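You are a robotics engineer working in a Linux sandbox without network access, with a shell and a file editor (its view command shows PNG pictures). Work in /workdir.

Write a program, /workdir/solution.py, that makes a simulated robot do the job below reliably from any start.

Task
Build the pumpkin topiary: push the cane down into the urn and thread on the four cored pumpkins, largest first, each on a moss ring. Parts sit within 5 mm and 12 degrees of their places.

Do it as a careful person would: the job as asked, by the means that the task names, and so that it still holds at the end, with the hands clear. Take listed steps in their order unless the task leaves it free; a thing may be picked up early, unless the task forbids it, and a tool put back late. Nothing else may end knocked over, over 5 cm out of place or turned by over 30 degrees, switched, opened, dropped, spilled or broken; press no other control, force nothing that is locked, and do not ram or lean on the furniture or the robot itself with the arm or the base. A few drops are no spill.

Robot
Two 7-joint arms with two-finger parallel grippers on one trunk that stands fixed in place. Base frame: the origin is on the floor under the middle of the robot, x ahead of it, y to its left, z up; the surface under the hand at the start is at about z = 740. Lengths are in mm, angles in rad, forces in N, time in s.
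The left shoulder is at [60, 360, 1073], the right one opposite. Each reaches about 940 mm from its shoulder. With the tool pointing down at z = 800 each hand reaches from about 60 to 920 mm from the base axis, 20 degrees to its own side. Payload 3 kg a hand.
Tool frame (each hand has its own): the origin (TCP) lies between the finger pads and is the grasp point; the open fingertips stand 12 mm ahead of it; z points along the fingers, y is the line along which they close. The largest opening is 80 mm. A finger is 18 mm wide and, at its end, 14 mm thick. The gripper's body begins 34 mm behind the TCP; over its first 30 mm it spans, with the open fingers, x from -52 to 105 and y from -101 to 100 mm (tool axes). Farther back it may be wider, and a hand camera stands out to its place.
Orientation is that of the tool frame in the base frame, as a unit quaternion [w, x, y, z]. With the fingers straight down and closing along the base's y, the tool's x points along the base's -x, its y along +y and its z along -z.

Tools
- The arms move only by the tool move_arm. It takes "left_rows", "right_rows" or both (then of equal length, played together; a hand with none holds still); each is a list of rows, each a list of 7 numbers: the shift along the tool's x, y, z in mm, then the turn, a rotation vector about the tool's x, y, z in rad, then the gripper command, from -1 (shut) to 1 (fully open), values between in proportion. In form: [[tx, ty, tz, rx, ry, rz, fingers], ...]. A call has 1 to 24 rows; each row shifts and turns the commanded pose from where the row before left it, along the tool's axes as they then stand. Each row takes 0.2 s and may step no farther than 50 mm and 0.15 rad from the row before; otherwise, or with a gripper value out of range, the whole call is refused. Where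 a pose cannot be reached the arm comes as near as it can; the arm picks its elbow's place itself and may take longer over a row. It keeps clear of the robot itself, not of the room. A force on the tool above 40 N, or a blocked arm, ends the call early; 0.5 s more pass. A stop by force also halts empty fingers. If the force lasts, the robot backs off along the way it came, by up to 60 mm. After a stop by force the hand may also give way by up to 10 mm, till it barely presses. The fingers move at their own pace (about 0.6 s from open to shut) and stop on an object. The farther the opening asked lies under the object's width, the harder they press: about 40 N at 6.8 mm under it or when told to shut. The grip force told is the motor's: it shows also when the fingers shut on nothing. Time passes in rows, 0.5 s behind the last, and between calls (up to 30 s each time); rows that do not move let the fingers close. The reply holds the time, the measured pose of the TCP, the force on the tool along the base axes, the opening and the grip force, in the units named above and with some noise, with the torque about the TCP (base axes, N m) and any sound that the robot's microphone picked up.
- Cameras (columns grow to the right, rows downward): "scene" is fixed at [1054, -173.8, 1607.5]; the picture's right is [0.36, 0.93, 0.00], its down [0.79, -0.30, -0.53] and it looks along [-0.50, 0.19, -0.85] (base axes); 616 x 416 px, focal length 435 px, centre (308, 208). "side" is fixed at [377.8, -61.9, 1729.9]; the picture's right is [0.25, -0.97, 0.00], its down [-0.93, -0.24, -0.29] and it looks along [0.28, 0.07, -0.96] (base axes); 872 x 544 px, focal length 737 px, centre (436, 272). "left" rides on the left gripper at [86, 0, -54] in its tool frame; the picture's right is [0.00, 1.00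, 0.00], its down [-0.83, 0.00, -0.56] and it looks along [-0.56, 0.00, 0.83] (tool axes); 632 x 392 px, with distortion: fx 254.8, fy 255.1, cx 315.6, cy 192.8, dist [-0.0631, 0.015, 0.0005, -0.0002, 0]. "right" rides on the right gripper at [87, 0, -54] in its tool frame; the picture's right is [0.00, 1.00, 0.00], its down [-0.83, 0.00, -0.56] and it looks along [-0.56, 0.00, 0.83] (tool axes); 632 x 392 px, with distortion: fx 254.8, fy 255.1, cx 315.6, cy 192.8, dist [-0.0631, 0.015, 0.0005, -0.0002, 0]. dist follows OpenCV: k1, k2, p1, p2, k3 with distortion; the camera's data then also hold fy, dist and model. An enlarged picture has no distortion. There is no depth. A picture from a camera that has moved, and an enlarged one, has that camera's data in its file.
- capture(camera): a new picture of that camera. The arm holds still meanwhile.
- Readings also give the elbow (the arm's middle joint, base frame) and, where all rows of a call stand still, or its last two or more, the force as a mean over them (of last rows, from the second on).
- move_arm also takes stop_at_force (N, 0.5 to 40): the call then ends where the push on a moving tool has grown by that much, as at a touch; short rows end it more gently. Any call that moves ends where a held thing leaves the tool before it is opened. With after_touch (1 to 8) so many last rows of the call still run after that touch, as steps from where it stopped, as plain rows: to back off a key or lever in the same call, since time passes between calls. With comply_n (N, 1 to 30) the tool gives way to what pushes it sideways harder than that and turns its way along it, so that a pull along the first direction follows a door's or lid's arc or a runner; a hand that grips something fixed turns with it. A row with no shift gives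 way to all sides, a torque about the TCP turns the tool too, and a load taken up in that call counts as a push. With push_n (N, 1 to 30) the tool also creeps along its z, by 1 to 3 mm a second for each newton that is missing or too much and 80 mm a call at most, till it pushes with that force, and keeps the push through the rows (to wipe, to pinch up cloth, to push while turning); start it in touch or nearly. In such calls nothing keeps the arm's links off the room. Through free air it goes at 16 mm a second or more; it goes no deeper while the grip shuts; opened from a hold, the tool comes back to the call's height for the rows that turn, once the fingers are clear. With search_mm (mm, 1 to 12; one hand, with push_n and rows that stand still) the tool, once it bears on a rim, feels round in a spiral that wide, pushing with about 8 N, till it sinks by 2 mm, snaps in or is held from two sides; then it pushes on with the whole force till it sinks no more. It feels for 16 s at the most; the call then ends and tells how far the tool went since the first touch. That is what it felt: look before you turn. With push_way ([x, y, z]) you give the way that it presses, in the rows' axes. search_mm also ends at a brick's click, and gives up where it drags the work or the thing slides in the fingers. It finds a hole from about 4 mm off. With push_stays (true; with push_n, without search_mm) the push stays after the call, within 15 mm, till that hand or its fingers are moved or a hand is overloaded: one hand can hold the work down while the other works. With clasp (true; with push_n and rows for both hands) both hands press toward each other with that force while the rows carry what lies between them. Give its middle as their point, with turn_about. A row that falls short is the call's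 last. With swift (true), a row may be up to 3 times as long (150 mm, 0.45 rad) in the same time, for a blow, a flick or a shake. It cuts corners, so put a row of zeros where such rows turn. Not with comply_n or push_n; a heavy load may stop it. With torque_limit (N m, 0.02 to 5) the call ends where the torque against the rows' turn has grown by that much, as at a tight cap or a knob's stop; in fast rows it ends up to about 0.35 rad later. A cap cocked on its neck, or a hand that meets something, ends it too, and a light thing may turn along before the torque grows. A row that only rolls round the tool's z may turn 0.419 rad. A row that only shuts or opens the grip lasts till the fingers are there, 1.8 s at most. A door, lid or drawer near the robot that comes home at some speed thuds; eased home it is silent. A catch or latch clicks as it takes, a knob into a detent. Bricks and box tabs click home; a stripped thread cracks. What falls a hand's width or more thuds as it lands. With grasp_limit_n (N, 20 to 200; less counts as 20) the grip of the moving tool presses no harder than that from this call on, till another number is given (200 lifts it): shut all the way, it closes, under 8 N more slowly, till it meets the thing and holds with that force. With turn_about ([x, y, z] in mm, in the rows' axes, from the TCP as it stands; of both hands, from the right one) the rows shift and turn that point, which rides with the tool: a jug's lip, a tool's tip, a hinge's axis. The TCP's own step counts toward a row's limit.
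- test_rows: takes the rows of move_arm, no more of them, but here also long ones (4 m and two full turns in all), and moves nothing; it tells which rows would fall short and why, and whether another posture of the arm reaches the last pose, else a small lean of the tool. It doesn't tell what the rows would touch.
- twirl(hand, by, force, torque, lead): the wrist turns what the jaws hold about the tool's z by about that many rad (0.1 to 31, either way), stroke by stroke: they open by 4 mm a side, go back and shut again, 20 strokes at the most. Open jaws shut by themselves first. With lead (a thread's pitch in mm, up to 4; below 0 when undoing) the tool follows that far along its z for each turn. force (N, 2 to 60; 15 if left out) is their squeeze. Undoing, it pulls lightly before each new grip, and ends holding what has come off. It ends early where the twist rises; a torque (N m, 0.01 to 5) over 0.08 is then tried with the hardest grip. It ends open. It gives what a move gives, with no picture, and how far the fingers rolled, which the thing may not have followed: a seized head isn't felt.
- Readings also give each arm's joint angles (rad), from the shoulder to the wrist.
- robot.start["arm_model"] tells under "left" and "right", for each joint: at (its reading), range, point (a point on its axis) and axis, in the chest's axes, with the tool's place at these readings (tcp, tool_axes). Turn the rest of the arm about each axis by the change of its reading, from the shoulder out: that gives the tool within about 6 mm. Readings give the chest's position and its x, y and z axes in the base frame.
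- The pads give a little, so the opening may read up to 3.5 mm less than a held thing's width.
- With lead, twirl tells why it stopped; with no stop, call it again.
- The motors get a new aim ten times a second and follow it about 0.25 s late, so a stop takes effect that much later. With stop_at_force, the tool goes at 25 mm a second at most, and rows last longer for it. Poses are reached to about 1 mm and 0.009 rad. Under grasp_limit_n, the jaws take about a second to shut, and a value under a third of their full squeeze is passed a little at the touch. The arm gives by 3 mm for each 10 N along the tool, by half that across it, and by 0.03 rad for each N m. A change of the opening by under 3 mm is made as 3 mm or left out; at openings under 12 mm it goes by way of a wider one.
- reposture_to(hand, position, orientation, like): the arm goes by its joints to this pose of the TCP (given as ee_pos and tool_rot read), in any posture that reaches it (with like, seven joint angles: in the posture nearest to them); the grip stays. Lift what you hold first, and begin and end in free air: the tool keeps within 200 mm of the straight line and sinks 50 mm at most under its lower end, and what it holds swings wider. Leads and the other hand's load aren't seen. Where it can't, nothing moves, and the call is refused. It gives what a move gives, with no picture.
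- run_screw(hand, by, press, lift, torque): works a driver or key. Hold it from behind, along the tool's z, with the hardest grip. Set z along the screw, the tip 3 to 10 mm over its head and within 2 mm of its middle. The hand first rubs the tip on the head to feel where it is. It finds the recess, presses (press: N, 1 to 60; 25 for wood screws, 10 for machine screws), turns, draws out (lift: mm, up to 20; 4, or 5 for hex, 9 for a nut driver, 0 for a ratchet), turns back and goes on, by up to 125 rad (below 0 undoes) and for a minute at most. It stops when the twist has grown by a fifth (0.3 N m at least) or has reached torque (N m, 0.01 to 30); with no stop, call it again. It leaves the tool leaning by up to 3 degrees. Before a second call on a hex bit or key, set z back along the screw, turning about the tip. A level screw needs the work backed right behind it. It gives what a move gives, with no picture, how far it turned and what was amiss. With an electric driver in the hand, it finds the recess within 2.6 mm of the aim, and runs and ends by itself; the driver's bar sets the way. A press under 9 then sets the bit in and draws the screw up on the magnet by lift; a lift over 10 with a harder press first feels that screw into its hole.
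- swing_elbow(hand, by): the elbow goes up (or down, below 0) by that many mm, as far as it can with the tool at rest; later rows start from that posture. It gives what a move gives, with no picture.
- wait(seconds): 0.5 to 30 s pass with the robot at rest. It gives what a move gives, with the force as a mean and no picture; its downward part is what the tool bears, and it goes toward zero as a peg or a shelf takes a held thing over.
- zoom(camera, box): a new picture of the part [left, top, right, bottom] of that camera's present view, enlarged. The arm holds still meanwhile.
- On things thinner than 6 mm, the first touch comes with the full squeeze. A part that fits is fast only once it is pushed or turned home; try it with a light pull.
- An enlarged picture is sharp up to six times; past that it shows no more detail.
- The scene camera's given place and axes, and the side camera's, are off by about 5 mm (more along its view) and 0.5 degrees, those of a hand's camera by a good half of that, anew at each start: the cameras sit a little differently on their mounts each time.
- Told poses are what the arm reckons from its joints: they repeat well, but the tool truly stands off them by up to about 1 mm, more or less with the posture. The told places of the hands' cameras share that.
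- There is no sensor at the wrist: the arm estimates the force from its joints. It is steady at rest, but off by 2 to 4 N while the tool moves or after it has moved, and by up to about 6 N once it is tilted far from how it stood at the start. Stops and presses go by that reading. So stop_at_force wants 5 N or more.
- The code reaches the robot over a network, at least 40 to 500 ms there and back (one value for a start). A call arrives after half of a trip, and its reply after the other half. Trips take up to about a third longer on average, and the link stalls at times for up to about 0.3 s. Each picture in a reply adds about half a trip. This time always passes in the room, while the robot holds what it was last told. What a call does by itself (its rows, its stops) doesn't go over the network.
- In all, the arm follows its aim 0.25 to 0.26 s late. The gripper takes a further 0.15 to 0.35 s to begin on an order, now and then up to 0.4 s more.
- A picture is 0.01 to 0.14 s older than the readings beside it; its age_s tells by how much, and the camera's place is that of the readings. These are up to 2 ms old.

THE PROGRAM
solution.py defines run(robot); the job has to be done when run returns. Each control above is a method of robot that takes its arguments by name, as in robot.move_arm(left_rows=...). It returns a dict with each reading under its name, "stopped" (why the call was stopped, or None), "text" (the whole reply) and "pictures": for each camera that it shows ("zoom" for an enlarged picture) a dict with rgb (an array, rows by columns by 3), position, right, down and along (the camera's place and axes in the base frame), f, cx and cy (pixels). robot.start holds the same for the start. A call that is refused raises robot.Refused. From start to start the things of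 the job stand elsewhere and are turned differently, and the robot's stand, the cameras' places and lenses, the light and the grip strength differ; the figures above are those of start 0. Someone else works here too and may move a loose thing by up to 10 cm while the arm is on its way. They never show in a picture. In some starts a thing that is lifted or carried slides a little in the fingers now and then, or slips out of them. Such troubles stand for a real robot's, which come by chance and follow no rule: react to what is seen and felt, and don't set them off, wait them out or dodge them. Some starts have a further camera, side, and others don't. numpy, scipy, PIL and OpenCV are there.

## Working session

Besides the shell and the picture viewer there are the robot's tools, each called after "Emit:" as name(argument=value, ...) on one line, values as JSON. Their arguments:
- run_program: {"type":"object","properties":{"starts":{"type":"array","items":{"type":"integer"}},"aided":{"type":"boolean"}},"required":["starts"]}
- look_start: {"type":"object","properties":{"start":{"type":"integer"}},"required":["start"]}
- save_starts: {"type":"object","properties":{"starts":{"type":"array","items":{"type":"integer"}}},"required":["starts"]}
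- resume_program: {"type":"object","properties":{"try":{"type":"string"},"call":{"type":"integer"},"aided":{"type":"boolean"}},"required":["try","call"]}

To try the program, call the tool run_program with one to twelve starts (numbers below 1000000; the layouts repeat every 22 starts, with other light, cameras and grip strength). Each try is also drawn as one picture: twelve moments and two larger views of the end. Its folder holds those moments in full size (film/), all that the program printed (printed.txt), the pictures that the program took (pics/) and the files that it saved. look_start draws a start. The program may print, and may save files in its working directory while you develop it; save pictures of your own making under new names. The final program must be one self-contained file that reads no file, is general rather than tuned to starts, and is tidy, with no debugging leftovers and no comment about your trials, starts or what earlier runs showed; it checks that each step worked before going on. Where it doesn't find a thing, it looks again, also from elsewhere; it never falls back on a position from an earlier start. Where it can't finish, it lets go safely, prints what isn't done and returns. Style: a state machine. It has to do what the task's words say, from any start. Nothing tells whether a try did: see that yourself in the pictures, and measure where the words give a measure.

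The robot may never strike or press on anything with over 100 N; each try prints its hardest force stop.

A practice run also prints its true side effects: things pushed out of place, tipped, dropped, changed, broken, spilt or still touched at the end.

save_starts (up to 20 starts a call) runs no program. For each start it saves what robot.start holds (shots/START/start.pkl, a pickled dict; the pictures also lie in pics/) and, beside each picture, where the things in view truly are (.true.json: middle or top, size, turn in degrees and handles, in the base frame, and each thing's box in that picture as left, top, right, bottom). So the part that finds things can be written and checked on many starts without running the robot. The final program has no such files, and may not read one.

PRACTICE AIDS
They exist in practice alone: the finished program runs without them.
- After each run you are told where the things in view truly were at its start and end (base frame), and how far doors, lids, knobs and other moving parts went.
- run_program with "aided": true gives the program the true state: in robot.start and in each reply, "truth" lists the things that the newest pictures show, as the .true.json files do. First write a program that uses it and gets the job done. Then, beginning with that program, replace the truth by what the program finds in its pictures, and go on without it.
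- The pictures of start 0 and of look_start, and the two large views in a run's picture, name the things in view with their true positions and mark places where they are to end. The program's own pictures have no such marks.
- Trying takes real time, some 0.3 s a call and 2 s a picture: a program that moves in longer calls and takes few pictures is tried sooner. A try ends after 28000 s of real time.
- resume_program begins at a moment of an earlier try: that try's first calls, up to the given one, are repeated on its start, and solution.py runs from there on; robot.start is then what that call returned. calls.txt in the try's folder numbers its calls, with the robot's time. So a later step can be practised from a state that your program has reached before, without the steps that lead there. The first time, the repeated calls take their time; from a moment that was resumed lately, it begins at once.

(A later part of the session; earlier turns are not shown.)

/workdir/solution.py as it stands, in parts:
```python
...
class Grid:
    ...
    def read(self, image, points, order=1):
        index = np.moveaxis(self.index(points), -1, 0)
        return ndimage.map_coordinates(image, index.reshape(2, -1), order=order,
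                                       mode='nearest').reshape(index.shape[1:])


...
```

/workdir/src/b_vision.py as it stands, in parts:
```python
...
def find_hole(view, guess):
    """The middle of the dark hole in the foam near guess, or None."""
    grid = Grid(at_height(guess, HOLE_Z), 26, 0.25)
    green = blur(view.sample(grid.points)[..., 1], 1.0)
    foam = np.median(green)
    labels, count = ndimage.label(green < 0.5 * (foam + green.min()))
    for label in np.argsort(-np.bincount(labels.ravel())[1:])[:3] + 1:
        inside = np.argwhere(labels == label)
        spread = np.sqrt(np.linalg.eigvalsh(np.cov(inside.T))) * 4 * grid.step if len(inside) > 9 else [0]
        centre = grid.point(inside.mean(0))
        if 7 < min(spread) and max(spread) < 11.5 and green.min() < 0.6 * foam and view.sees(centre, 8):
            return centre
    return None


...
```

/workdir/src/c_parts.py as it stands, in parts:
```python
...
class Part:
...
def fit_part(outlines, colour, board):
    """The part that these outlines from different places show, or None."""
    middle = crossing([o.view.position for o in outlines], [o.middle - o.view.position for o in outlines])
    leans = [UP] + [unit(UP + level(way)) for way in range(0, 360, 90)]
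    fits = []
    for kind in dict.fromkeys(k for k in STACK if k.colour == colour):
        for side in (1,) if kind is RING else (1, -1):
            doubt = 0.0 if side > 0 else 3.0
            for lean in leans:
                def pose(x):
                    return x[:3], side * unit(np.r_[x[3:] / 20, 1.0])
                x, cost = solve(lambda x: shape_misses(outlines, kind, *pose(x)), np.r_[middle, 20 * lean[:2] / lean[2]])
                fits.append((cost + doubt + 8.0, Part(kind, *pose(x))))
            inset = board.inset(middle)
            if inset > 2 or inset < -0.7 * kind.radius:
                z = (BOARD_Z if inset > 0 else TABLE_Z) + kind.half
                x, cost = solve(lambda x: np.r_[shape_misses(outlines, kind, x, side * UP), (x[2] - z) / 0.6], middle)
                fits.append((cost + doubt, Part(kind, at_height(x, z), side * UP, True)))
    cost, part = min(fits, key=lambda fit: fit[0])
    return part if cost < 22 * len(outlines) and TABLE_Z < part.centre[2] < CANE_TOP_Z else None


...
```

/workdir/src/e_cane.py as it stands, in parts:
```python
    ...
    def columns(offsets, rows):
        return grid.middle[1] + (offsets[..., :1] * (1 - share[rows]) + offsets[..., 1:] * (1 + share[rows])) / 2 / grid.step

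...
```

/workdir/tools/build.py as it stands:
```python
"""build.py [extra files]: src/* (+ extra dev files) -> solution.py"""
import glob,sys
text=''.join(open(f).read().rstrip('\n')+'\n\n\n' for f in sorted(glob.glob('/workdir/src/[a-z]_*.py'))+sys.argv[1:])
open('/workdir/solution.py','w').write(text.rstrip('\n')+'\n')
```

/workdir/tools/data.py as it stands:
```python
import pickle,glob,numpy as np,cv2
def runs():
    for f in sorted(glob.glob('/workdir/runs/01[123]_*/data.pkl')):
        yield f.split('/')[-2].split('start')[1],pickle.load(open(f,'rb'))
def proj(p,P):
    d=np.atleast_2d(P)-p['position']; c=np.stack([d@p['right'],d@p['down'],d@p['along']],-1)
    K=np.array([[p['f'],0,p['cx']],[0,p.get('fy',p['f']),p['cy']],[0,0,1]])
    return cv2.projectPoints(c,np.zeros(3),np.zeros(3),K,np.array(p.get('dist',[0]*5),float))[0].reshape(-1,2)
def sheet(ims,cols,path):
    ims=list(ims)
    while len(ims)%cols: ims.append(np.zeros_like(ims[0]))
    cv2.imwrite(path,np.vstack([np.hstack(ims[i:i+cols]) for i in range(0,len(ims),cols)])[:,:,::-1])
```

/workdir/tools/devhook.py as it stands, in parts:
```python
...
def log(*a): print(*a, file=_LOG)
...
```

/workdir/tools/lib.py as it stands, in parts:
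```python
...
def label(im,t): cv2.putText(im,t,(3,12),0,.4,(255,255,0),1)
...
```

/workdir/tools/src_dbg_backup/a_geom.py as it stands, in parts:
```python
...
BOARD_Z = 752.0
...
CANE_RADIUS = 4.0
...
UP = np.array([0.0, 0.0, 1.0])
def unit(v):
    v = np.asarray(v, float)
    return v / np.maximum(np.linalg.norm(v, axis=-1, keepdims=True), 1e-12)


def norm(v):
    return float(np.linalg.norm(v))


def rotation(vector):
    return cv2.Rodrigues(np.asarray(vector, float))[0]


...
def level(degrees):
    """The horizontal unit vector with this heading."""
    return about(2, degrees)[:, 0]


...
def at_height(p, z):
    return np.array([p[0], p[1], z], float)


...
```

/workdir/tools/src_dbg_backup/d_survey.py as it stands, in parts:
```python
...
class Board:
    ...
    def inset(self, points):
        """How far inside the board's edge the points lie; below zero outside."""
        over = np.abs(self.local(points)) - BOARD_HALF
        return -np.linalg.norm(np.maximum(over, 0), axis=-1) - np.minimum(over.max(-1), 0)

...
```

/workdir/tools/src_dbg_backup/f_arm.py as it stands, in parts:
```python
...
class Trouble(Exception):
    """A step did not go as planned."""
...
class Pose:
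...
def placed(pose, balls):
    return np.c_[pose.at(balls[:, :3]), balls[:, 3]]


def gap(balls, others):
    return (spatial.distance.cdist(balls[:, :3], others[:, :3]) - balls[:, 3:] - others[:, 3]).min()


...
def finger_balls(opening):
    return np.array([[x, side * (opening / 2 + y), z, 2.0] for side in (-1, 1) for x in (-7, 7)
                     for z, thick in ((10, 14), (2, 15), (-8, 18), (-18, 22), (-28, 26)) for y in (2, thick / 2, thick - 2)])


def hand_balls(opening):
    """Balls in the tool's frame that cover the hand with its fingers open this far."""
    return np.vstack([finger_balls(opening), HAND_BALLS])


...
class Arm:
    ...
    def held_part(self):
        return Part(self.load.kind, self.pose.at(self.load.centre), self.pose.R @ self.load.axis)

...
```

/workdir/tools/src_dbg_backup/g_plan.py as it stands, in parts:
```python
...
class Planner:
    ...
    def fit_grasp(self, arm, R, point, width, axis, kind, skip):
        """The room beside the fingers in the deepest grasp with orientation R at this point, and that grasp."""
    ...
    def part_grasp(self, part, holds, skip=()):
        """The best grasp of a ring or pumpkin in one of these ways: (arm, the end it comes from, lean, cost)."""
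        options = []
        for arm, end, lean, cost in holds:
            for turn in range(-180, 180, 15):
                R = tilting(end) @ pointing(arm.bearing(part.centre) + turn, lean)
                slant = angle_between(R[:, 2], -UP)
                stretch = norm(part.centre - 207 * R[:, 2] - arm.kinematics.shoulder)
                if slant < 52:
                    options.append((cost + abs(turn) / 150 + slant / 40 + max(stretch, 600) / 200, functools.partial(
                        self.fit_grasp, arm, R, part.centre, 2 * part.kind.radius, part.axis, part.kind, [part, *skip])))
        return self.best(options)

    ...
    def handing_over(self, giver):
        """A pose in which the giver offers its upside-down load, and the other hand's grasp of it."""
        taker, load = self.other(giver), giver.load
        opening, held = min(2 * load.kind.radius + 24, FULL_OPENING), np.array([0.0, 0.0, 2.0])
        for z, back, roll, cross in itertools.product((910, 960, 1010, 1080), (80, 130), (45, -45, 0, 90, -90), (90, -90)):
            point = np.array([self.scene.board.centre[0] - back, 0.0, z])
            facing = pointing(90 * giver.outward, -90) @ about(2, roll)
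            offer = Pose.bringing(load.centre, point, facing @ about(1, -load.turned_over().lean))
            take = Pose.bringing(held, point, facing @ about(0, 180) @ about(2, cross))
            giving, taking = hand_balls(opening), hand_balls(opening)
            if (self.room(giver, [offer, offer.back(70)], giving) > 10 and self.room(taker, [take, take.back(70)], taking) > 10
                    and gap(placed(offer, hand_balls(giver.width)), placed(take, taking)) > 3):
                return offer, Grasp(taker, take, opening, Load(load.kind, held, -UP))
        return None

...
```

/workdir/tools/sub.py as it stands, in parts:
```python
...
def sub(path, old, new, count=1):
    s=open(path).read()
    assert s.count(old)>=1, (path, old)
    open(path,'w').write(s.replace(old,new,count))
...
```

```bash
cd /workdir && python3 tools/build.py && python3 - <<'EOF'
import ast,re,collections
s=open('solution.py').read(); t=ast.parse(s)
names=collections.Counter(re.findall(r'[A-Za-z_][A-Za-z_0-9]*',s))
defs=set()
for n in ast.walk(t):
    if isinstance(n,(ast.FunctionDef,ast.ClassDef)): defs.add(n.name)
    if isinstance(n,ast.Name) and isinstance(n.ctx,ast.Store): defs.add(n.id)
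    if isinstance(n,ast.Attribute) and isinstance(n.ctx,ast.Store): defs.add(n.attr)
    if isinstance(n,ast.alias): defs.add(n.asname or n.name)
    if isinstance(n,ast.arg): defs.add(n.arg)
print('once:',[d for d in defs if names[d]<2])
for f in ast.walk(t):
    if isinstance(f,ast.FunctionDef):
        st={n.id for n in ast.walk(f) if isinstance(n,ast.Name) and isinstance(n.ctx,ast.Store)}|{a.arg for a in f.args.args}
        ld={n.id for n in ast.walk(f) if isinstance(n,ast.Name) and isinstance(n.ctx,ast.Load)}
        u=st-ld-{'_','self','cls'}
        if u: print(f.name,u)
print(len(s.split('\n')))
EOF
awk 'length>120{print FILENAME":"FNR": "$0}' src/*.py
```

```text
once: []
find_hole {'count'}
measure {'bright'}
2113
src/c_parts.py:193:                 x, cost = solve(lambda x: shape_misses(outlines, kind, *pose(x)), np.r_[middle, 20 * lean[:2] / lean[2]])
src/e_cane.py:53:         return grid.middle[1] + (offsets[..., :1] * (1 - share[rows]) + offsets[..., 1:] * (1 + share[rows])) / 2 / grid.step
src/e_cane.py:64:         return ndimage.map_coordinates(ndimage.uniform_filter1d(image, width, axis=1), [rows, columns(offsets, rows)], order=1)
src/e_cane.py:88:     return np.array([np.linalg.lstsq(np.vstack([planes, along]), np.r_[(planes * eyes).sum(1), along @ end], rcond=None)[0]
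src/f_arm.py:44:         return [Pose(self.p + (goal.p - self.p) * t, self.R @ rotation(turn * t)) for t in np.arange(1, count + 1) / count]
src/f_arm.py:146:                      for z, thick in ((10, 14), (2, 15), (-8, 18), (-18, 22), (-28, 26)) for y in (2, thick / 2, thick - 2)])
src/f_arm.py:326:         """Finds the place of the upright part in the fingers; tells whether it is there, untipped since the last look."""
src/g_plan.py:239:                         self.fit_grasp, arm, R, part.centre, 2 * part.kind.radius, part.axis, part.kind, [part, *skip])))
src/g_plan.py:247:         return self.part_grasp(part, [(arm, end, lean, abs(lean) / 30) for arm in self.arms for end, lean in ways], skip)
src/g_plan.py:301:                 cost = (norm(spot - near) / 300 + max(0, 35 - free) / 12 + max(0, norm((spot - shoulder)[:2]) - 720) / 25
src/g_plan.py:333:         for z, back, roll, cross in itertools.product((910, 960, 1010, 1080), (80, 130), (45, -45, 0, 90, -90), (90, -90)):
src/g_plan.py:339:             if (self.room(giver, [offer, offer.back(70)], giving) > 10 and self.room(taker, [take, take.back(70)], taking) > 10
src/g_plan.py:353:                         room, grasp = self.fit_grasp(arm, R, ends.mean(0) + shift * top, 2 * CANE_RADIUS, top, None, ['cane', *skip])
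src/h_look.py:12: CANE_VIEWS = tuple((0, elevation, distance, 0, lean) for elevation, lean in ((52, 0), (88, -15), (40, 10), (75, 0), (105, -35))
src/i_job.py:108:             again = [new for new in sighted if new.kind.colour == part.kind.colour and norm(new.centre - part.centre) < 14]
src/i_job.py:237:             raise Trouble('the hand met something on its way in' if touched else 'the fingers did not get a proper hold')
src/i_job.py:267:             self.scene.parts.append(Part(kind, at_height(arm.held_part.centre, BOARD_Z + kind.half), UP, measured=False))
```

```bash
cd /workdir && cat > /tmp/e1.py <<'EOF'
exec(open('/workdir/tools/sub.py').read())
sub('src/b_vision.py', "labels, count = ndimage.label(green", "labels, _ = ndimage.label(green")
sub('src/c_parts.py', """    leans = [UP] + [unit(UP + level(way)) for way in range(0, 360, 90)]
""", """    leans = [np.zeros(2)] + [20 * level(way)[:2] for way in range(0, 360, 90)]
""")
sub('src/c_parts.py', "np.r_[middle, 20 * lean[:2] / lean[2]])", "np.r_[middle, lean])")
sub('src/e_cane.py', """        return grid.middle[1] + (offsets[..., :1] * (1 - share[rows]) + offsets[..., 1:] * (1 + share[rows])) / 2 / grid.step
""", """        aside = (offsets[..., :1] * (1 - share[rows]) + offsets[..., 1:] * (1 + share[rows])) / 2
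        return grid.middle[1] + aside / grid.step
""")
sub('src/e_cane.py', """        return ndimage.map_coordinates(ndimage.uniform_filter1d(image, width, axis=1), [rows, columns(offsets, rows)], order=1)
""", """        smooth = ndimage.uniform_filter1d(image, width, axis=1)
        return ndimage.map_coordinates(smooth, [rows, columns(offsets, rows)], order=1)
""")
sub('src/e_cane.py', """    return np.array([np.linalg.lstsq(np.vstack([planes, along]), np.r_[(planes * eyes).sum(1), along @ end], rcond=None)[0]
                     for end in rough])
""", """    normals, offsets = np.vstack([planes, along]), (planes * eyes).sum(1)
    return np.array([np.linalg.lstsq(normals, np.r_[offsets, along @ end], rcond=None)[0] for end in rough])
""")
sub('src/f_arm.py', """        return [Pose(self.p + (goal.p - self.p) * t, self.R @ rotation(turn * t)) for t in np.arange(1, count + 1) / count]
""", """        shares = np.arange(1, count + 1) / count
        return [Pose(self.p + (goal.p - self.p) * t, self.R @ rotation(turn * t)) for t in shares]
""")
sub('src/f_arm.py', """    return np.array([[x, side * (opening / 2 + y), z, 2.0] for side in (-1, 1) for x in (-7, 7)
                     for z, thick in ((10, 14), (2, 15), (-8, 18), (-18, 22), (-28, 26)) for y in (2, thick / 2, thick - 2)])
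""", """    profile = ((10, 14), (2, 15), (-8, 18), (-18, 22), (-28, 26))
    return np.array([[x, side * (opening / 2 + y), z, 2.0] for side in (-1, 1) for x in (-7, 7)
                     for z, thick in profile for y in (2, thick / 2, thick - 2)])
""")
sub('src/f_arm.py', '"""Finds the place of the upright part in the fingers; tells whether it is there, untipped since the last look."""',
    '"""Finds the upright part in the fingers; tells whether it is there and has not tipped since the last look."""')
sub('src/g_plan.py', """        options = []
        for arm, end, lean, cost in holds:
""", """        options, kind = [], part.kind
        for arm, end, lean, cost in holds:
""")
sub('src/g_plan.py', "self.fit_grasp, arm, R, part.centre, 2 * part.kind.radius, part.axis, part.kind, [part, *skip])))", "self.fit_grasp, arm, R, part.centre, 2 * kind.radius, part.axis, kind, [part, *skip])))")
sub('src/g_plan.py', """        return self.part_grasp(part, [(arm, end, lean, abs(lean) / 30) for arm in self.arms for end, lean in ways], skip)
""", """        holds = [(arm, end, lean, abs(lean) / 30) for arm in self.arms for end, lean in ways]
        return self.part_grasp(part, holds, skip)
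""")
sub('src/g_plan.py', """                cost = (norm(spot - near) / 300 + max(0, 35 - free) / 12 + max(0, norm((spot - shoulder)[:2]) - 720) / 25
                        + sum(max(0, 135 - norm((spot - place)[:2])) / 20 for place in [scene.hole, *self.reserved])
                        + max(0, 60 - scene.board.inset(spot)) / 30)
""", """                cost = (norm(spot - near) / 300 + max(0, 35 - free) / 12 + max(0, 60 - scene.board.inset(spot)) / 30
                        + sum(max(0, 135 - norm((spot - place)[:2])) / 20 for place in [scene.hole, *self.reserved])
                        + max(0, norm((spot - shoulder)[:2]) - 720) / 25)
""")
sub('src/g_plan.py', """        for z, back, roll, cross in itertools.product((910, 960, 1010, 1080), (80, 130), (45, -45, 0, 90, -90), (90, -90)):
""", """        hand, rolls = hand_balls(opening), (45, -45, 0, 90, -90)
        for z, back, roll, cross in itertools.product((910, 960, 1010, 1080), (80, 130), rolls, (90, -90)):
""")
sub('src/g_plan.py', """            giving, taking = hand_balls(opening), hand_balls(opening)
            if (self.room(giver, [offer, offer.back(70)], giving) > 10 and self.room(taker, [take, take.back(70)], taking) > 10
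                    and gap(placed(offer, hand_balls(giver.width)), placed(take, taking)) > 3):
""", """            if (all(self.room(arm, [pose, pose.back(70)], hand) > 10 for arm, pose in ((giver, offer), (taker, take)))
                    and gap(placed(offer, hand_balls(giver.width)), placed(take, hand)) > 3):
""")
sub('src/g_plan.py', """                        room, grasp = self.fit_grasp(arm, R, ends.mean(0) + shift * top, 2 * CANE_RADIUS, top, None, ['cane', *skip])
""", """                        point = ends.mean(0) + shift * top
                        room, grasp = self.fit_grasp(arm, R, point, 2 * CANE_RADIUS, top, None, ['cane', *skip])
""")
sub('src/h_look.py', """CANE_VIEWS = tuple((0, elevation, distance, 0, lean) for elevation, lean in ((52, 0), (88, -15), (40, 10), (75, 0), (105, -35))
                   for distance in (290, 370))
""", """CANE_VIEWS = tuple((0, elevation, distance, 0, lean)
                   for elevation, lean in ((52, 0), (88, -15), (40, 10), (75, 0), (105, -35)) for distance in (290, 370))
""".replace("(105, -35)) for distance", "(105, -35))\n                   for distance"))
sub('src/i_job.py', """            again = [new for new in sighted if new.kind.colour == part.kind.colour and norm(new.centre - part.centre) < 14]
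""", """            again = [new for new in sighted
                     if new.kind.colour == part.kind.colour and norm(new.centre - part.centre) < 14]
""")
sub('src/i_job.py', "raise Trouble('the hand met something on its way in' if touched else 'the fingers did not get a proper hold')", "raise Trouble('the hand met something on its way in' if touched else 'the fingers got no proper hold')")
sub('src/i_job.py', """            self.scene.parts.append(Part(kind, at_height(arm.held_part.centre, BOARD_Z + kind.half), UP, measured=False))
""", """            centre = at_height(arm.held_part.centre, BOARD_Z + kind.half)
            self.scene.parts.append(Part(kind, centre, UP, measured=False))
""")
EOF
python3 /tmp/e1.py; awk 'length>120{print FILENAME":"FNR": "$0}' src/*.py; python3 tools/sim.py 18:0 | cut -c1-150; python3 tools/build.py tools/devhook.py
```

```text
18:0 ok t=757 calls=317 pics=117 cpu=10 moves=4 cal10x2 weak2x3 
```

Emit:
run_program(starts=[220,221,223,224,228,230,232,233,234,236,237,238], aided=true)

```text
start 220: the program ran to its end; ended at 747 s after 423 calls; force stops 0; side effects: none; picture: runs/025_start220/film.png
truly, at the start (base frame, mm): iron urn middle [697.0, -27.0, 782.0], turned 88.0 degrees; moss ring middle [758.0, 181.0, 759.0], turned 107.0 degrees; large cored pumpkin middle [841.0, -225.0, 771.0], turned -88.0 degrees; moss ring middle [740.0, -209.0, 759.0], turned -69.0 degrees; medium cored pumpkin middle [557.0, 167.0, 764.0], turned -52.0 degrees; moss ring middle [593.0, -240.0, 759.0], turned 146.0 degrees; small cored pumpkin middle [830.0, -25.0, 767.0], turned -83.0 degrees; moss ring middle [718.0, -139.0, 759.0], turned 84.0 degrees; stemmed cored pumpkin middle [823.0, -100.0, 771.0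], turned 132.0 degrees; garden cane middle [611.0, -15.0, 768.0], turned 54.0 degrees; topiary board middle [711.0, -11.0, 754.0], turned -88.0 degrees; index card middle [836.0, 590.0, 881.0], turned -90.0 degrees
truly, at the end (base frame, mm): iron urn middle [697.0, -27.0, 782.0], turned 88.0 degrees; moss ring middle [698.0, -26.0, 869.0], turned -20.0 degrees; large cored pumpkin middle [697.0, -27.0, 842.0], turned -24.0 degrees; moss ring middle [696.0, -27.0, 815.0], turned -34.0 degrees; medium cored pumpkin middle [697.0, -27.0, 894.0], turned 149.0 degrees; moss ring middle [697.0, -28.0, 919.0], turned 151.0 degrees; small cored pumpkin middle [698.0, -28.0, 942.0], turned 122.0 degrees; moss ring middle [697.0, -29.0, 965.0], turned 143.0 degrees; stemmed cored pumpkin middle [697.0, -27.0, 991.0], turned 160.0 degrees; garden cane middle [697.0, -27.0, 879.0], turned 54.0 degrees
The topiary is built.

start 221: the program ran to its end; ended at 938 s after 528 calls; force stops 0; side effects: none; picture: runs/025_start221/film.png
truly, at the start (base frame, mm): iron urn middle [806.0, -103.0, 782.0], turned -2.0 degrees; moss ring middle [635.0, 134.0, 759.0], turned 97.0 degrees; large cored pumpkin middle [804.0, -292.0, 771.0], turned -59.0 degrees; moss ring middle [711.0, 106.0, 759.0], turned 69.0 degrees; medium cored pumpkin middle [690.0, 220.0, 762.0], turned 78.0 degrees; moss ring middle [894.0, -284.0, 757.0], turned 62.0 degrees; small cored pumpkin middle [778.0, 138.0, 767.0], turned 90.0 degrees; moss ring middle [639.0, -233.0, 759.0], turned 97.0 degrees; stemmed cored pumpkin middle [831.0, -191.0, 771.0], turned -12.0 degrees; garden cane middle [656.0, -57.0, 768.0], turned 165.0 degrees; topiary board middle [756.0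, -59.0, 754.0], turned -91.0 degrees
truly, at the end (base frame, mm): iron urn middle [806.0, -103.0, 782.0], turned -2.0 degrees; moss ring middle [806.0, -104.0, 965.0], turned 125.0 degrees; large cored pumpkin middle [806.0, -104.0, 842.0], turned 65.0 degrees; moss ring middle [806.0, -103.0, 919.0], turned 170.0 degrees; medium cored pumpkin middle [805.0, -104.0, 894.0], turned -64.0 degrees; moss ring middle [805.0, -103.0, 815.0], turned -116.0 degrees; small cored pumpkin middle [806.0, -104.0, 942.0], turned -175.0 degrees; moss ring middle [805.0, -104.0, 869.0], turned 109.0 degrees; stemmed cored pumpkin middle [806.0, -103.0, 991.0], turned 30.0 degrees; garden cane middle [805.0, -103.0, 879.0], turned 66.0 degrees
aim_part: the medium pumpkin has tipped in the fingers
approach_part: the moss ring is no longer where it was
The topiary is built.

start 223: the program ran to its end; ended at 871 s after 517 calls; force stops 0; side effects: none; picture: runs/025_start223/film.png
truly, at the start (base frame, mm): iron urn middle [782.0, 183.0, 782.0], turned 173.0 degrees; moss ring middle [821.0, 311.0, 759.0], turned -177.0 degrees; large cored pumpkin middle [580.0, -130.0, 771.0], turned 107.0 degrees; moss ring middle [783.0, 45.0, 759.0], turned 41.0 degrees; medium cored pumpkin middle [564.0, 304.0, 763.0], turned -126.0 degrees; moss ring middle [856.0, -136.0, 756.0], turned -106.0 degrees; small cored pumpkin middle [731.0, 347.0, 767.0], turned -138.0 degrees; moss ring middle [814.0, -59.0, 759.0], turned 54.0 degrees; stemmed cored pumpkin middle [669.0, 47.0, 771.0], turned 175.0 degrees; garden cane middle [612.0, 102.0, 768.0], turned -162.0 degrees; folded blue t-shirt middle [763.0, -313.0, 771.0], turned -89.0 degrees; folded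 blue t-shirt middle [761.0, -310.0, 750.0], turned -91.0 degrees; topiary board middle [712.0, 102.0, 754.0], turned -90.0 degrees
truly, at the end (base frame, mm): iron urn middle [782.0, 183.0, 782.0], turned 173.0 degrees; moss ring middle [781.0, 183.0, 815.0], turned 163.0 degrees; large cored pumpkin middle [782.0, 183.0, 842.0], turned 87.0 degrees; moss ring middle [781.0, 184.0, 869.0], turned -74.0 degrees; medium cored pumpkin middle [781.0, 183.0, 894.0], turned 43.0 degrees; moss ring middle [782.0, 183.0, 965.0], turned -165.0 degrees; small cored pumpkin middle [782.0, 183.0, 942.0], turned 85.0 degrees; moss ring middle [782.0, 184.0, 919.0], turned -68.0 degrees; stemmed cored pumpkin middle [782.0, 183.0, 991.0], turned 42.0 degrees; garden cane middle [782.0, 183.0, 879.0], turned -71.0 degrees
pick: the right hand lost what it held
pick: the hand met something on its way in
The topiary is built.

start 224: the program ran to its end; ended at 717 s after 449 calls; force stops 0; side effects: none; picture: runs/025_start224/film.png
truly, at the start (base frame, mm): iron urn middle [748.0, -56.0, 782.0], turned -88.0 degrees; moss ring middle [614.0, 186.0, 759.0], turned -91.0 degrees; large cored pumpkin middle [844.0, -285.0, 771.0], turned -111.0 degrees; moss ring middle [630.0, 91.0, 759.0], turned -75.0 degrees; medium cored pumpkin middle [805.0, 95.0, 769.0], turned 43.0 degrees; moss ring middle [575.0, -236.0, 758.0], turned -77.0 degrees; small cored pumpkin middle [707.0, 172.0, 767.0], turned -155.0 degrees; moss ring middle [661.0, -81.0, 759.0], turned -164.0 degrees; stemmed cored pumpkin middle [810.0, -153.0, 771.0], turned -14.0 degrees; garden cane middle [608.0, -62.0, 768.0], turned -179.0 degrees; folded blue t-shirt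 middle [763.0, -463.0, 771.0], turned -89.0 degrees; topiary board middle [708.0, -58.0, 754.0], turned -88.0 degrees; folded blue t-shirt middle [761.0, -460.0, 750.0], turned -91.0 degrees
truly, at the end (base frame, mm): iron urn middle [748.0, -56.0, 782.0], turned -88.0 degrees; moss ring middle [749.0, -55.0, 919.0], turned 130.0 degrees; large cored pumpkin middle [749.0, -56.0, 842.0], turned -46.0 degrees; moss ring middle [749.0, -55.0, 869.0], turned -2.0 degrees; medium cored pumpkin middle [749.0, -56.0, 894.0], turned 12.0 degrees; moss ring middle [748.0, -58.0, 965.0], turned -40.0 degrees; small cored pumpkin middle [749.0, -56.0, 942.0], turned 93.0 degrees; moss ring middle [749.0, -58.0, 815.0], turned -40.0 degrees; stemmed cored pumpkin middle [748.0, -57.0, 991.0], turned 30.0 degrees; garden cane middle [749.0, -56.0, 879.0], turned 54.0 degrees
aim_part: the left hand lost what it held
The topiary is built.

start 228: the program ran to its end; ended at 747 s after 489 calls; force stops 0; side effects: none; picture: runs/025_start228/film.png
truly, at the start (base frame, mm): iron urn middle [782.0, 68.0, 782.0], turned -86.0 degrees; moss ring middle [670.0, 182.0, 759.0], turned 178.0 degrees; large cored pumpkin middle [743.0, -125.0, 771.0], turned 12.0 degrees; moss ring middle [744.0, -28.0, 759.0], turned 40.0 degrees; medium cored pumpkin middle [561.0, 344.0, 761.0], turned 18.0 degrees; moss ring middle [573.0, 123.0, 756.0], turned 94.0 degrees; small cored pumpkin middle [795.0, 268.0, 767.0], turned 0.0 degrees; moss ring middle [568.0, 53.0, 755.0], turned 12.0 degrees; stemmed cored pumpkin middle [777.0, 188.0, 771.0], turned 110.0 degrees; garden cane middle [615.0, 90.0, 768.0], turned 174.0 degrees; folded blue t-shirt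 middle [763.0, -313.0, 771.0], turned -89.0 degrees; folded blue t-shirt middle [761.0, -310.0, 750.0], turned -91.0 degrees
truly, at the end (base frame, mm): iron urn middle [782.0, 68.0, 782.0], turned -86.0 degrees; moss ring middle [782.0, 68.0, 815.0], turned 151.0 degrees; large cored pumpkin middle [782.0, 68.0, 842.0], turned 104.0 degrees; moss ring middle [782.0, 67.0, 869.0], turned 66.0 degrees; medium cored pumpkin middle [781.0, 68.0, 894.0], turned -160.0 degrees; moss ring middle [781.0, 69.0, 919.0], turned 42.0 degrees; small cored pumpkin middle [781.0, 68.0, 942.0], turned -64.0 degrees; moss ring middle [783.0, 66.0, 965.0], turned 21.0 degrees; stemmed cored pumpkin middle [782.0, 68.0, 991.0], turned 78.0 degrees; garden cane middle [782.0, 68.0, 879.0], turned -72.0 degrees
set_down: the left hand lost what it held
aim_part: the left hand lost what it held
The topiary is built.

start 230: the program ran to its end; ended at 708 s after 431 calls; force stops 0; side effects: none; picture: runs/025_start230/film.png
truly, at the start (base frame, mm): iron urn middle [739.0, 90.0, 782.0], turned -91.0 degrees; moss ring middle [743.0, 194.0, 759.0], turned -115.0 degrees; large cored pumpkin middle [732.0, -105.0, 771.0], turned -177.0 degrees; moss ring middle [749.0, 294.0, 759.0], turned 109.0 degrees; medium cored pumpkin middle [851.0, 257.0, 763.0], turned -129.0 degrees; moss ring middle [582.0, -79.0, 759.0], turned -1.0 degrees; small cored pumpkin middle [576.0, 283.0, 767.0], turned 117.0 degrees; moss ring middle [724.0, -4.0, 759.0], turned 153.0 degrees; stemmed cored pumpkin middle [818.0, -108.0, 771.0], turned 86.0 degrees; garden cane middle [599.0, 94.0, 768.0], turned 176.0 degrees; topiary board middle [699.0, 91.0, 754.0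], turned -91.0 degrees; folded blue t-shirt middle [763.0, -313.0, 771.0], turned -89.0 degrees; folded blue t-shirt middle [761.0, -310.0, 750.0], turned -91.0 degrees
truly, at the end (base frame, mm): iron urn middle [739.0, 90.0, 782.0], turned -91.0 degrees; moss ring middle [738.0, 91.0, 815.0], turned -174.0 degrees; large cored pumpkin middle [738.0, 91.0, 842.0], turned -159.0 degrees; moss ring middle [740.0, 91.0, 919.0], turned -17.0 degrees; medium cored pumpkin middle [740.0, 90.0, 894.0], turned 144.0 degrees; moss ring middle [739.0, 88.0, 965.0], turned -22.0 degrees; small cored pumpkin middle [739.0, 89.0, 942.0], turned -156.0 degrees; moss ring middle [739.0, 89.0, 869.0], turned 179.0 degrees; stemmed cored pumpkin middle [739.0, 90.0, 991.0], turned 122.0 degrees; garden cane middle [739.0, 90.0, 879.0], turned -57.0 degrees
approach_part: the large pumpkin is no longer where it was
The topiary is built.

start 232: the program ran to its end; ended at 1082 s after 673 calls; force stops 0; side effects: none; picture: runs/025_start232/film.png
truly, at the start (base frame, mm): iron urn middle [754.0, -19.0, 782.0], turned -91.0 degrees; moss ring middle [682.0, 82.0, 759.0], turned -99.0 degrees; large cored pumpkin middle [723.0, -226.0, 771.0], turned 74.0 degrees; moss ring middle [831.0, 193.0, 759.0], turned 101.0 degrees; medium cored pumpkin middle [823.0, 94.0, 769.0], turned -151.0 degrees; moss ring middle [595.0, 174.0, 759.0], turned -51.0 degrees; small cored pumpkin middle [755.0, 236.0, 767.0], turned -155.0 degrees; moss ring middle [611.0, -231.0, 759.0], turned -141.0 degrees; stemmed cored pumpkin middle [823.0, -114.0, 771.0], turned -169.0 degrees; garden cane middle [614.0, -17.0, 768.0], turned 179.0 degrees; folded blue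 t-shirt middle [763.0, -413.0, 771.0], turned -89.0 degrees; topiary board middle [714.0, -18.0, 754.0], turned -91.0 degrees; folded blue t-shirt middle [761.0, -410.0, 750.0], turned -91.0 degrees
truly, at the end (base frame, mm): iron urn middle [754.0, -19.0, 782.0], turned -91.0 degrees; moss ring middle [755.0, -17.0, 815.0], turned -144.0 degrees; large cored pumpkin middle [753.0, -19.0, 842.0], turned 123.0 degrees; moss ring middle [753.0, -19.0, 919.0], turned -9.0 degrees; medium cored pumpkin middle [754.0, -18.0, 894.0], turned -55.0 degrees; moss ring middle [753.0, -17.0, 869.0], turned 130.0 degrees; small cored pumpkin middle [753.0, -17.0, 942.0], turned 136.0 degrees; moss ring middle [754.0, -19.0, 965.0], turned -140.0 degrees; stemmed cored pumpkin middle [754.0, -18.0, 991.0], turned -57.0 degrees; garden cane middle [754.0, -18.0, 879.0], turned 56.0 degrees
aim_part: the medium pumpkin has tipped in the fingers
aim_part: the right hand lost what it held
aim_part: the stemmed pumpkin has tipped in the fingers
aim_part: the right hand lost what it held
The topiary is built.

start 233: the program ran to its end; ended at 677 s after 410 calls; force stops 0; side effects: none; picture: runs/025_start233/film.png
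truly, at the start (base frame, mm): iron urn middle [792.0, -134.0, 782.0], turned -160.0 degrees; moss ring middle [590.0, 208.0, 756.0], turned 93.0 degrees; large cored pumpkin middle [769.0, -286.0, 771.0], turned -157.0 degrees; moss ring middle [681.0, -158.0, 759.0], turned 118.0 degrees; medium cored pumpkin middle [836.0, 174.0, 769.0], turned -151.0 degrees; moss ring middle [611.0, -262.0, 759.0], turned -176.0 degrees; small cored pumpkin middle [671.0, -5.0, 767.0], turned 90.0 degrees; moss ring middle [670.0, -265.0, 759.0], turned -90.0 degrees; stemmed cored pumpkin middle [782.0, 35.0, 771.0], turned 10.0 degrees; garden cane middle [615.0, -60.0, 768.0], turned 166.0 degrees; folded blue t-shirt middle [763.0, -463.0, 771.0], turned -89.0 degrees; folded blue t-shirt middle [761.0, -460.0, 750.0], turned -91.0 degrees; topiary board middle [715.0, -60.0, 754.0], turned -90.0 degrees
truly, at the end (base frame, mm): iron urn middle [792.0, -134.0, 782.0], turned -160.0 degrees; moss ring middle [792.0, -136.0, 965.0], turned -138.0 degrees; large cored pumpkin middle [791.0, -135.0, 842.0], turned -98.0 degrees; moss ring middle [792.0, -135.0, 815.0], turned 136.0 degrees; medium cored pumpkin middle [792.0, -136.0, 894.0], turned -72.0 degrees; moss ring middle [792.0, -136.0, 919.0], turned -179.0 degrees; small cored pumpkin middle [791.0, -136.0, 942.0], turned 127.0 degrees; moss ring middle [793.0, -135.0, 869.0], turned -136.0 degrees; stemmed cored pumpkin middle [791.0, -135.0, 991.0], turned 109.0 degrees; garden cane middle [791.0, -135.0, 879.0], turned 68.0 degrees
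The topiary is built.

start 234: the program ran to its end; ended at 764 s after 408 calls; force stops 0; side effects: none; picture: runs/025_start234/film.png
truly, at the start (base frame, mm): iron urn middle [747.0, 112.0, 782.0], turned -91.0 degrees; moss ring middle [797.0, 359.0, 759.0], turned 102.0 degrees; large cored pumpkin middle [853.0, -89.0, 766.0], turned -94.0 degrees; moss ring middle [652.0, 281.0, 759.0], turned -23.0 degrees; medium cored pumpkin middle [778.0, 209.0, 769.0], turned -81.0 degrees; moss ring middle [601.0, -37.0, 759.0], turned 165.0 degrees; small cored pumpkin middle [579.0, 305.0, 767.0], turned -18.0 degrees; moss ring middle [593.0, -100.0, 759.0], turned 7.0 degrees; stemmed cored pumpkin middle [732.0, 22.0, 771.0], turned -147.0 degrees; garden cane middle [607.0, 113.0, 768.0], turned -180.0 degrees; topiary board middle [707.0, 112.0, 754.0], turned -91.0 degrees
truly, at the end (base frame, mm): iron urn middle [747.0, 112.0, 782.0], turned -91.0 degrees; moss ring middle [748.0, 113.0, 919.0], turned -28.0 degrees; large cored pumpkin middle [747.0, 112.0, 842.0], turned 128.0 degrees; moss ring middle [747.0, 113.0, 815.0], turned 170.0 degrees; medium cored pumpkin middle [747.0, 112.0, 894.0], turned -123.0 degrees; moss ring middle [747.0, 111.0, 869.0], turned 125.0 degrees; small cored pumpkin middle [748.0, 111.0, 942.0], turned 68.0 degrees; moss ring middle [746.0, 110.0, 965.0], turned -9.0 degrees; stemmed cored pumpkin middle [748.0, 111.0, 991.0], turned -122.0 degrees; garden cane middle [747.0, 112.0, 879.0], turned -57.0 degrees
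The topiary is built.

start 236: the program ran to its end; ended at 787 s after 437 calls; force stops 0; side effects: none; picture: runs/025_start236/film.png
truly, at the start (base frame, mm): iron urn middle [712.0, -19.0, 782.0], turned 68.0 degrees; moss ring middle [577.0, 289.0, 759.0], turned -14.0 degrees; large cored pumpkin middle [854.0, -126.0, 771.0], turned 158.0 degrees; moss ring middle [663.0, 164.0, 759.0], turned 4.0 degrees; medium cored pumpkin middle [749.0, 253.0, 769.0], turned 132.0 degrees; moss ring middle [820.0, 8.0, 759.0], turned -91.0 degrees; small cored pumpkin middle [812.0, 349.0, 767.0], turned 112.0 degrees; moss ring middle [692.0, -144.0, 759.0], turned 23.0 degrees; stemmed cored pumpkin middle [600.0, -77.0, 771.0], turned 13.0 degrees; garden cane middle [612.0, 87.0, 768.0], turned 97.0 degrees; folded blue t-shirt middle [763.0, -313.0, 771.0], turned -89.0 degrees; folded blue t-shirt middle [761.0, -310.0, 750.0], turned -91.0 degrees; topiary board middle [712.0, 92.0, 754.0], turned -87.0 degrees
truly, at the end (base frame, mm): iron urn middle [712.0, -19.0, 782.0], turned 68.0 degrees; moss ring middle [712.0, -18.0, 965.0], turned 67.0 degrees; large cored pumpkin middle [711.0, -20.0, 842.0], turned -172.0 degrees; moss ring middle [712.0, -18.0, 919.0], turned -148.0 degrees; medium cored pumpkin middle [711.0, -20.0, 894.0], turned 1.0 degrees; moss ring middle [713.0, -18.0, 869.0], turned 36.0 degrees; small cored pumpkin middle [712.0, -19.0, 942.0], turned -27.0 degrees; moss ring middle [713.0, -20.0, 815.0], turned 34.0 degrees; stemmed cored pumpkin middle [712.0, -20.0, 991.0], turned 33.0 degrees; garden cane middle [712.0, -19.0, 879.0], turned 80.0 degrees
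aim_part: the right hand lost what it held
The topiary is built.

start 237: the program ran to its end; ended at 856 s after 497 calls; force stops 0; side effects: none; picture: runs/025_start237/film.png
truly, at the start (base frame, mm): iron urn middle [735.0, 162.0, 782.0], turned -88.0 degrees; moss ring middle [576.0, 310.0, 759.0], turned -157.0 degrees; large cored pumpkin middle [811.0, -59.0, 771.0], turned 0.0 degrees; moss ring middle [754.0, 46.0, 759.0], turned -72.0 degrees; medium cored pumpkin middle [732.0, 390.0, 769.0], turned 179.0 degrees; moss ring middle [679.0, 35.0, 759.0], turned -88.0 degrees; small cored pumpkin middle [809.0, 399.0, 767.0], turned 162.0 degrees; moss ring middle [650.0, 113.0, 759.0], turned -179.0 degrees; stemmed cored pumpkin middle [613.0, -66.0, 771.0], turned 56.0 degrees; garden cane middle [595.0, 157.0, 768.0], turned -179.0 degrees; topiary board middle [695.0, 161.0, 754.0], turned -88.0 degrees
truly, at the end (base frame, mm): iron urn middle [735.0, 162.0, 782.0], turned -88.0 degrees; moss ring middle [736.0, 164.0, 965.0], turned 11.0 degrees; large cored pumpkin middle [735.0, 162.0, 842.0], turned 37.0 degrees; moss ring middle [734.0, 164.0, 919.0], turned -142.0 degrees; medium cored pumpkin middle [735.0, 163.0, 894.0], turned 36.0 degrees; moss ring middle [736.0, 162.0, 869.0], turned -92.0 degrees; small cored pumpkin middle [736.0, 164.0, 942.0], turned 33.0 degrees; moss ring middle [734.0, 164.0, 815.0], turned 109.0 degrees; stemmed cored pumpkin middle [736.0, 164.0, 991.0], turned 55.0 degrees; garden cane middle [735.0, 163.0, 879.0], turned -56.0 degrees; folded blue t-shirt middle [763.0, -263.0, 771.0], turned -89.0 degrees; folded blue t-shirt middle [761.0, -260.0, 750.0], turned -91.0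 degrees
aim_part: the left hand lost what it held
aim_part: the left hand lost what it held
The topiary is built.

start 238: the program ran to its end; ended at 1374 s after 735 calls; force stops 0; side effects: none; picture: runs/025_start238/film.png
truly, at the start (base frame, mm): iron urn middle [761.0, -152.0, 782.0], turned -179.0 degrees; moss ring middle [765.0, 212.0, 755.0], turned -2.0 degrees; large cored pumpkin middle [717.0, -44.0, 771.0], turned 164.0 degrees; moss ring middle [670.0, -133.0, 759.0], turned -176.0 degrees; medium cored pumpkin middle [782.0, 118.0, 769.0], turned -103.0 degrees; moss ring middle [861.0, -259.0, 755.0], turned 91.0 degrees; small cored pumpkin middle [669.0, 260.0, 756.0], turned -43.0 degrees; moss ring middle [575.0, -228.0, 757.0], turned -103.0 degrees; stemmed cored pumpkin middle [702.0, 35.0, 771.0], turned -171.0 degrees; garden cane middle [615.0, -60.0, 768.0], turned 155.0 degrees; topiary board middle [715.0, -60.0, 754.0], turned -90.0 degrees; folded blue t-shirt middle [763.0, -463.0, 771.0], turned -89.0 degrees; folded blue t-shirt middle [761.0, -460.0, 750.0], turned -91.0 degrees
truly, at the end (base frame, mm): iron urn middle [761.0, -152.0, 782.0], turned -179.0 degrees; moss ring middle [760.0, -151.0, 815.0], turned -92.0 degrees; large cored pumpkin middle [761.0, -152.0, 842.0], turned -13.0 degrees; moss ring middle [761.0, -154.0, 869.0], turned -47.0 degrees; medium cored pumpkin middle [762.0, -152.0, 894.0], turned -100.0 degrees; moss ring middle [762.0, -154.0, 919.0], turned 165.0 degrees; small cored pumpkin middle [761.0, -153.0, 942.0], turned -34.0 degrees; moss ring middle [761.0, -153.0, 965.0], turned -176.0 degrees; stemmed cored pumpkin middle [762.0, -152.0, 991.0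], turned 100.0 degrees; garden cane middle [761.0, -152.0, 879.0], turned 72.0 degrees
aim_part: the large pumpkin has tipped in the fingers
recover: the right hand lost what it held
check_stack: the large pumpkin is not on the cane
approach_part: the moss ring is no longer where it was
aim_part: the right hand lost what it held
aim_part: the right hand lost what it held
pick: the right hand lost what it held
The topiary is built.
```

```bash
cd /workdir; cat > tools/losses.py <<'EOF'
import re,glob,sys,collections
tab=collections.defaultdict(lambda:[0,0,0]); kinds=collections.defaultdict(lambda:[0,0,0])
for f in sorted(sum((glob.glob(f'/workdir/runs/{r}_*/log.txt') for r in sys.argv[1:]),[])):
    cur=None; out=[]
    for l in open(f):
        m=re.match(r"(\d+) approach_(part|cane) t=(\d+).*?(?:'(\w\w)'.*?)?'(left|right)', 'lean', (-?\d+), 'held', \(\[(.*?)\]",l)
        if m:
            d=round(float(m[7].split(',')[2])); k=(re.search(r"'(mo|la|me|sm|st)'",l) or [0,'cane'])[1]; cur=(k,d,int(m[6])); tab[d][0]+=1; kinds[k][0]+=1
        if 'lost what' in l and cur: tab[cur[1]][1]+=1; kinds[cur[0]][1]+=1; out.append(('LOST',l.split()[1],cur))
        if 'tipped' in l and cur: tab[cur[1]][2]+=1; kinds[cur[0]][2]+=1; out.append(('tip',cur))
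    if out: print(f.split('/')[-2],out)
print(dict(tab)); print(dict(kinds))
EOF
python3 tools/losses.py 020 024 025; grep -h -B3 -A3 "met something" runs/025_start223/log.txt | cut -c1-250
```

```text
020_start10 [('LOST', 'aim_part', ('la', 2, -45))]
020_start3 [('LOST', 'aim_part', ('mo', 8, -45))]
020_start4 [('LOST', 'aim_part', ('mo', 8, -45))]
020_start5 [('LOST', 'aim_part', ('la', 2, -45)), ('LOST', 'aim_part', ('mo', 8, -45)), ('LOST', 'pick', ('st', 2, 0)), ('LOST', 'pick', ('st', 2, 0)), ('LOST', 'set_down', ('st', 2, 0)), ('LOST', 'set_down', ('st', 2, 0)), ('LOST', 'set_down', ('st', 2, 0)), ('LOST', 'set_down', ('st', 2, 0)), ('LOST', 'pick', ('st', 2, 0)), ('LOST', 'set_down', ('st', 2, 0))]
020_start6 [('LOST', 'aim_part', ('sm', 2, -45)), ('LOST', 'aim_part', ('mo', 8, -45)), ('LOST', 'recover', ('mo', 8, -45))]
024_start21 [('LOST', 'aim_part', ('la', 2, -45)), ('LOST', 'aim_part', ('la', 2, -45)), ('LOST', 'aim_part', ('mo', 8, -45))]
025_start221 [('tip', ('me', 2, -45))]
025_start223 [('LOST', 'pick', ('mo', 7, 48))]
025_start224 [('LOST', 'aim_part', ('mo', 8, -45))]
025_start228 [('LOST', 'set_down', ('mo', 7, 0)), ('LOST', 'aim_part', ('st', 5, -45))]
025_start232 [('tip', ('me', 2, -45)), ('LOST', 'aim_part', ('st', 5, -45)), ('tip', ('st', 5, -45)), ('LOST', 'aim_part', ('st', 5, -45))]
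025_start236 [('LOST', 'aim_part', ('mo', 8, -45))]
025_start237 [('LOST', 'aim_part', ('mo', 8, -45)), ('LOST', 'aim_part', ('mo', 8, -45))]
025_start238 [('tip', ('la', 7, -45)), ('LOST', 'recover', ('la', 7, -45)), ('LOST', 'aim_part', ('mo', 8, -45)), ('LOST', 'aim_part', ('sm', 2, -45)), ('LOST', 'pick', ('sm', 2, -45))]
{2: [1018, 15, 2], 8: [151, 11, 0], 5: [55, 3, 1], 7: [41, 3, 1], 10: [5, 0, 0]}
{'cane': [34, 0, 0], 'mo': [183, 13, 0], 'la': [46, 5, 1], 'me': [52, 0, 2], 'sm': [45, 3, 0], 'st': [910, 11, 1]}
430 choose t=736 cpu=0.1 
430 approach_part t=750 cpu=0.9 ((('st', ([669.2,  46.5, 766. ])), 'left', 'lean', -45, 'held', ([-4.,  0.,  7.]), 'yaw', 108), ['0.54@0.7'])
   call 440 left stopped in row 8 (left hand): the force on the tool changed by as much as was asked; the c [] [666.8, 53.6, 778.8] [-0.2, 0.2, 1.3]
436 pick TROUBLE the hand met something on its way in [] 
442 recover t=760 cpu=0.0 
444 take_stock t=774 cpu=5.2 (([('st', ([669.2,  46.5, 766. ]), False), ('st', ([796.3, 531.9, 767. ]), False), ('me', ([639.1, 540.5, 767. ]), False)], None), ['0.75@0.8', '0.52@1.3'])
462 choose t=774 cpu=0.0 
```

```bash
cd /workdir && head -3 runs/025_start223/log.txt | cut -c1-300; sed -n '/^436 pick/,$p' runs/025_start223/log.txt | cut -c1-220 | head -24; cat tools/lib.py | head -50
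```

```text
0 survey t=74 cpu=2.4 (([782.4, 182.4, 806.5]), Board(centre=([710.2, 101.4, 752. ]), yaw=(0.45858728984050445)), [([-0.6,  0.2,  2.6, -1.2, -2.7,  2.8]), ([ 0.4, -0.6,  1.3,  3.3, -2.5,  6. ])])
51 take_stock t=88 cpu=6.4 (([('mo', ([813.5, -60. , 758. ]), False), ('mo', ([821.2, 310.3, 758. ]), False), ('mo', ([782.8,  44. , 758. ]), False), ('mo', ([ 852. , -136.5,  758. ]), False), ('la', ([ 581.1, -132.2,  767. ]), False), ('sm', ([731.2, 346.2, 767. ]), False), ('me', ([564.1, 303.6, 7
69 choose t=88 cpu=0.0 
436 pick TROUBLE the hand met something on its way in [] 
442 recover t=760 cpu=0.0 
444 take_stock t=774 cpu=5.2 (([('st', ([669.2,  46.5, 766. ]), False), ('st', ([796.3, 531.9, 767. ]), False), ('me', ([639.1, 540.5, 767. ]), False)], None), ['0.75@0.8', '0.52@1.3'])
462 choose t=774 cpu=0.0 
462 examine t=786 cpu=0.9 ('st', ([669.2,  46.5, 766. ]), '->', 'st', ([669.8,  46.2, 766. ]), 0, True)
467 choose t=786 cpu=0.0 
467 examine t=802 cpu=1.1 ('st', ([796.3, 531.9, 767. ]), '->', 'st', ([669.8,  46.2, 766. ]), 0, True)
474 choose t=802 cpu=0.0 
474 examine t=817 cpu=0.7 ('me', ([639.1, 540.5, 767. ]), '->', 'st', ([669.8,  46.2, 766. ]), 0, True)
484 choose t=817 cpu=0.1 
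484 approach_part t=825 cpu=0.2 ((('st', ([668.8,  46.7, 766. ])), 'left', 'lean', -45, 'held', ([-2.,  0.,  5.]), 'yaw', -147), ['0.47@1.1'])
488 pick t=834 cpu=0.1 ((38.2, ([-2.1,  0. ,  5.4]), ([ 40.5,   0.2, -40.5]), 'foot', ([627.4,  20. , 810.8])), ['0.63@0.0'])
496 aim_part t=850 cpu=0.5 ((37.6, ([-1.7, -0.5,  5.8]), ([ 40.5,   0.2, -40.5]), 'foot', ([ 782.7,  183.9, 1004.7])), ['0.90@1.2', '0.59@0.7', 'pat0.52@0.8'])
505 thread t=856 cpu=0.0 
509 check_stack t=861 cpu=0.1 (('', [('iron u', [782.0, 183.0, 782.0], 0), ('stemme', [782.0, 183.0, 991.0], 0), ('garden', [782.0, 183.0, 879.0], 180)]), ['0.74@0.5'])
511 advance t=861 cpu=0.0 
511 choose t=861 cpu=0.0 
511 inspect t=868 cpu=0.2 (('', [('iron u', [782.0, 183.0, 782.0], 0), ('stemme', [782.0, 183.0, 991.0], 0), ('garden', [782.0, 183.0, 879.0], 180)]), ['0.73@0.7', '0.63@1.6', 'loc[781.8 183.6 987.1]'])
516 finish t=871 cpu=0.1 
import glob,sys,pickle
sys.path.insert(0,'/workdir/tools')
for _f in sorted(glob.glob('/workdir/src/[a-z]_*.py')): exec(compile(open(_f).read(),_f,'exec'))
from data import runs,sheet
def recs(pattern):
    for f in sorted(glob.glob(f'/workdir/runs/{pattern}/rec.pkl')):
        d=pickle.load(open(f,'rb'))
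        for r in d['rec']:
            r['run']=f.split('/')[-2]; yield r
def view_of(r):
    pic=dict(r['pic']); pic['rgb']=cv2.imdecode(np.frombuffer(pic['rgb'],np.uint8),1); return View(pic,r['mount'])
def shown(v,c,half,step,gain=1.0):
    g=Grid.facing(v,c,half,step); im=np.clip(v.sample(g.points)*gain,0,255).astype(np.uint8)*v.sees(g.points)[...,None]
    return g,np.ascontiguousarray(im.astype(np.uint8))
def mark(g,v,im,p,col=(255,0,0),r=3):
    n=unit(g.centre-v.position)
    for q in np.reshape(p,(-1,3)):
        q=v.position+(q-v.position)*((g.centre-v.position)@n)/((q-v.position)@n); i=g.index(q); cv2.circle(im,(int(round(i[1])),int(round(i[0]))),r,col,1)
def label(im,t): cv2.putText(im,t,(3,12),0,.4,(255,255,0),1)
KINDS={k.name:k for k in STACK}
```

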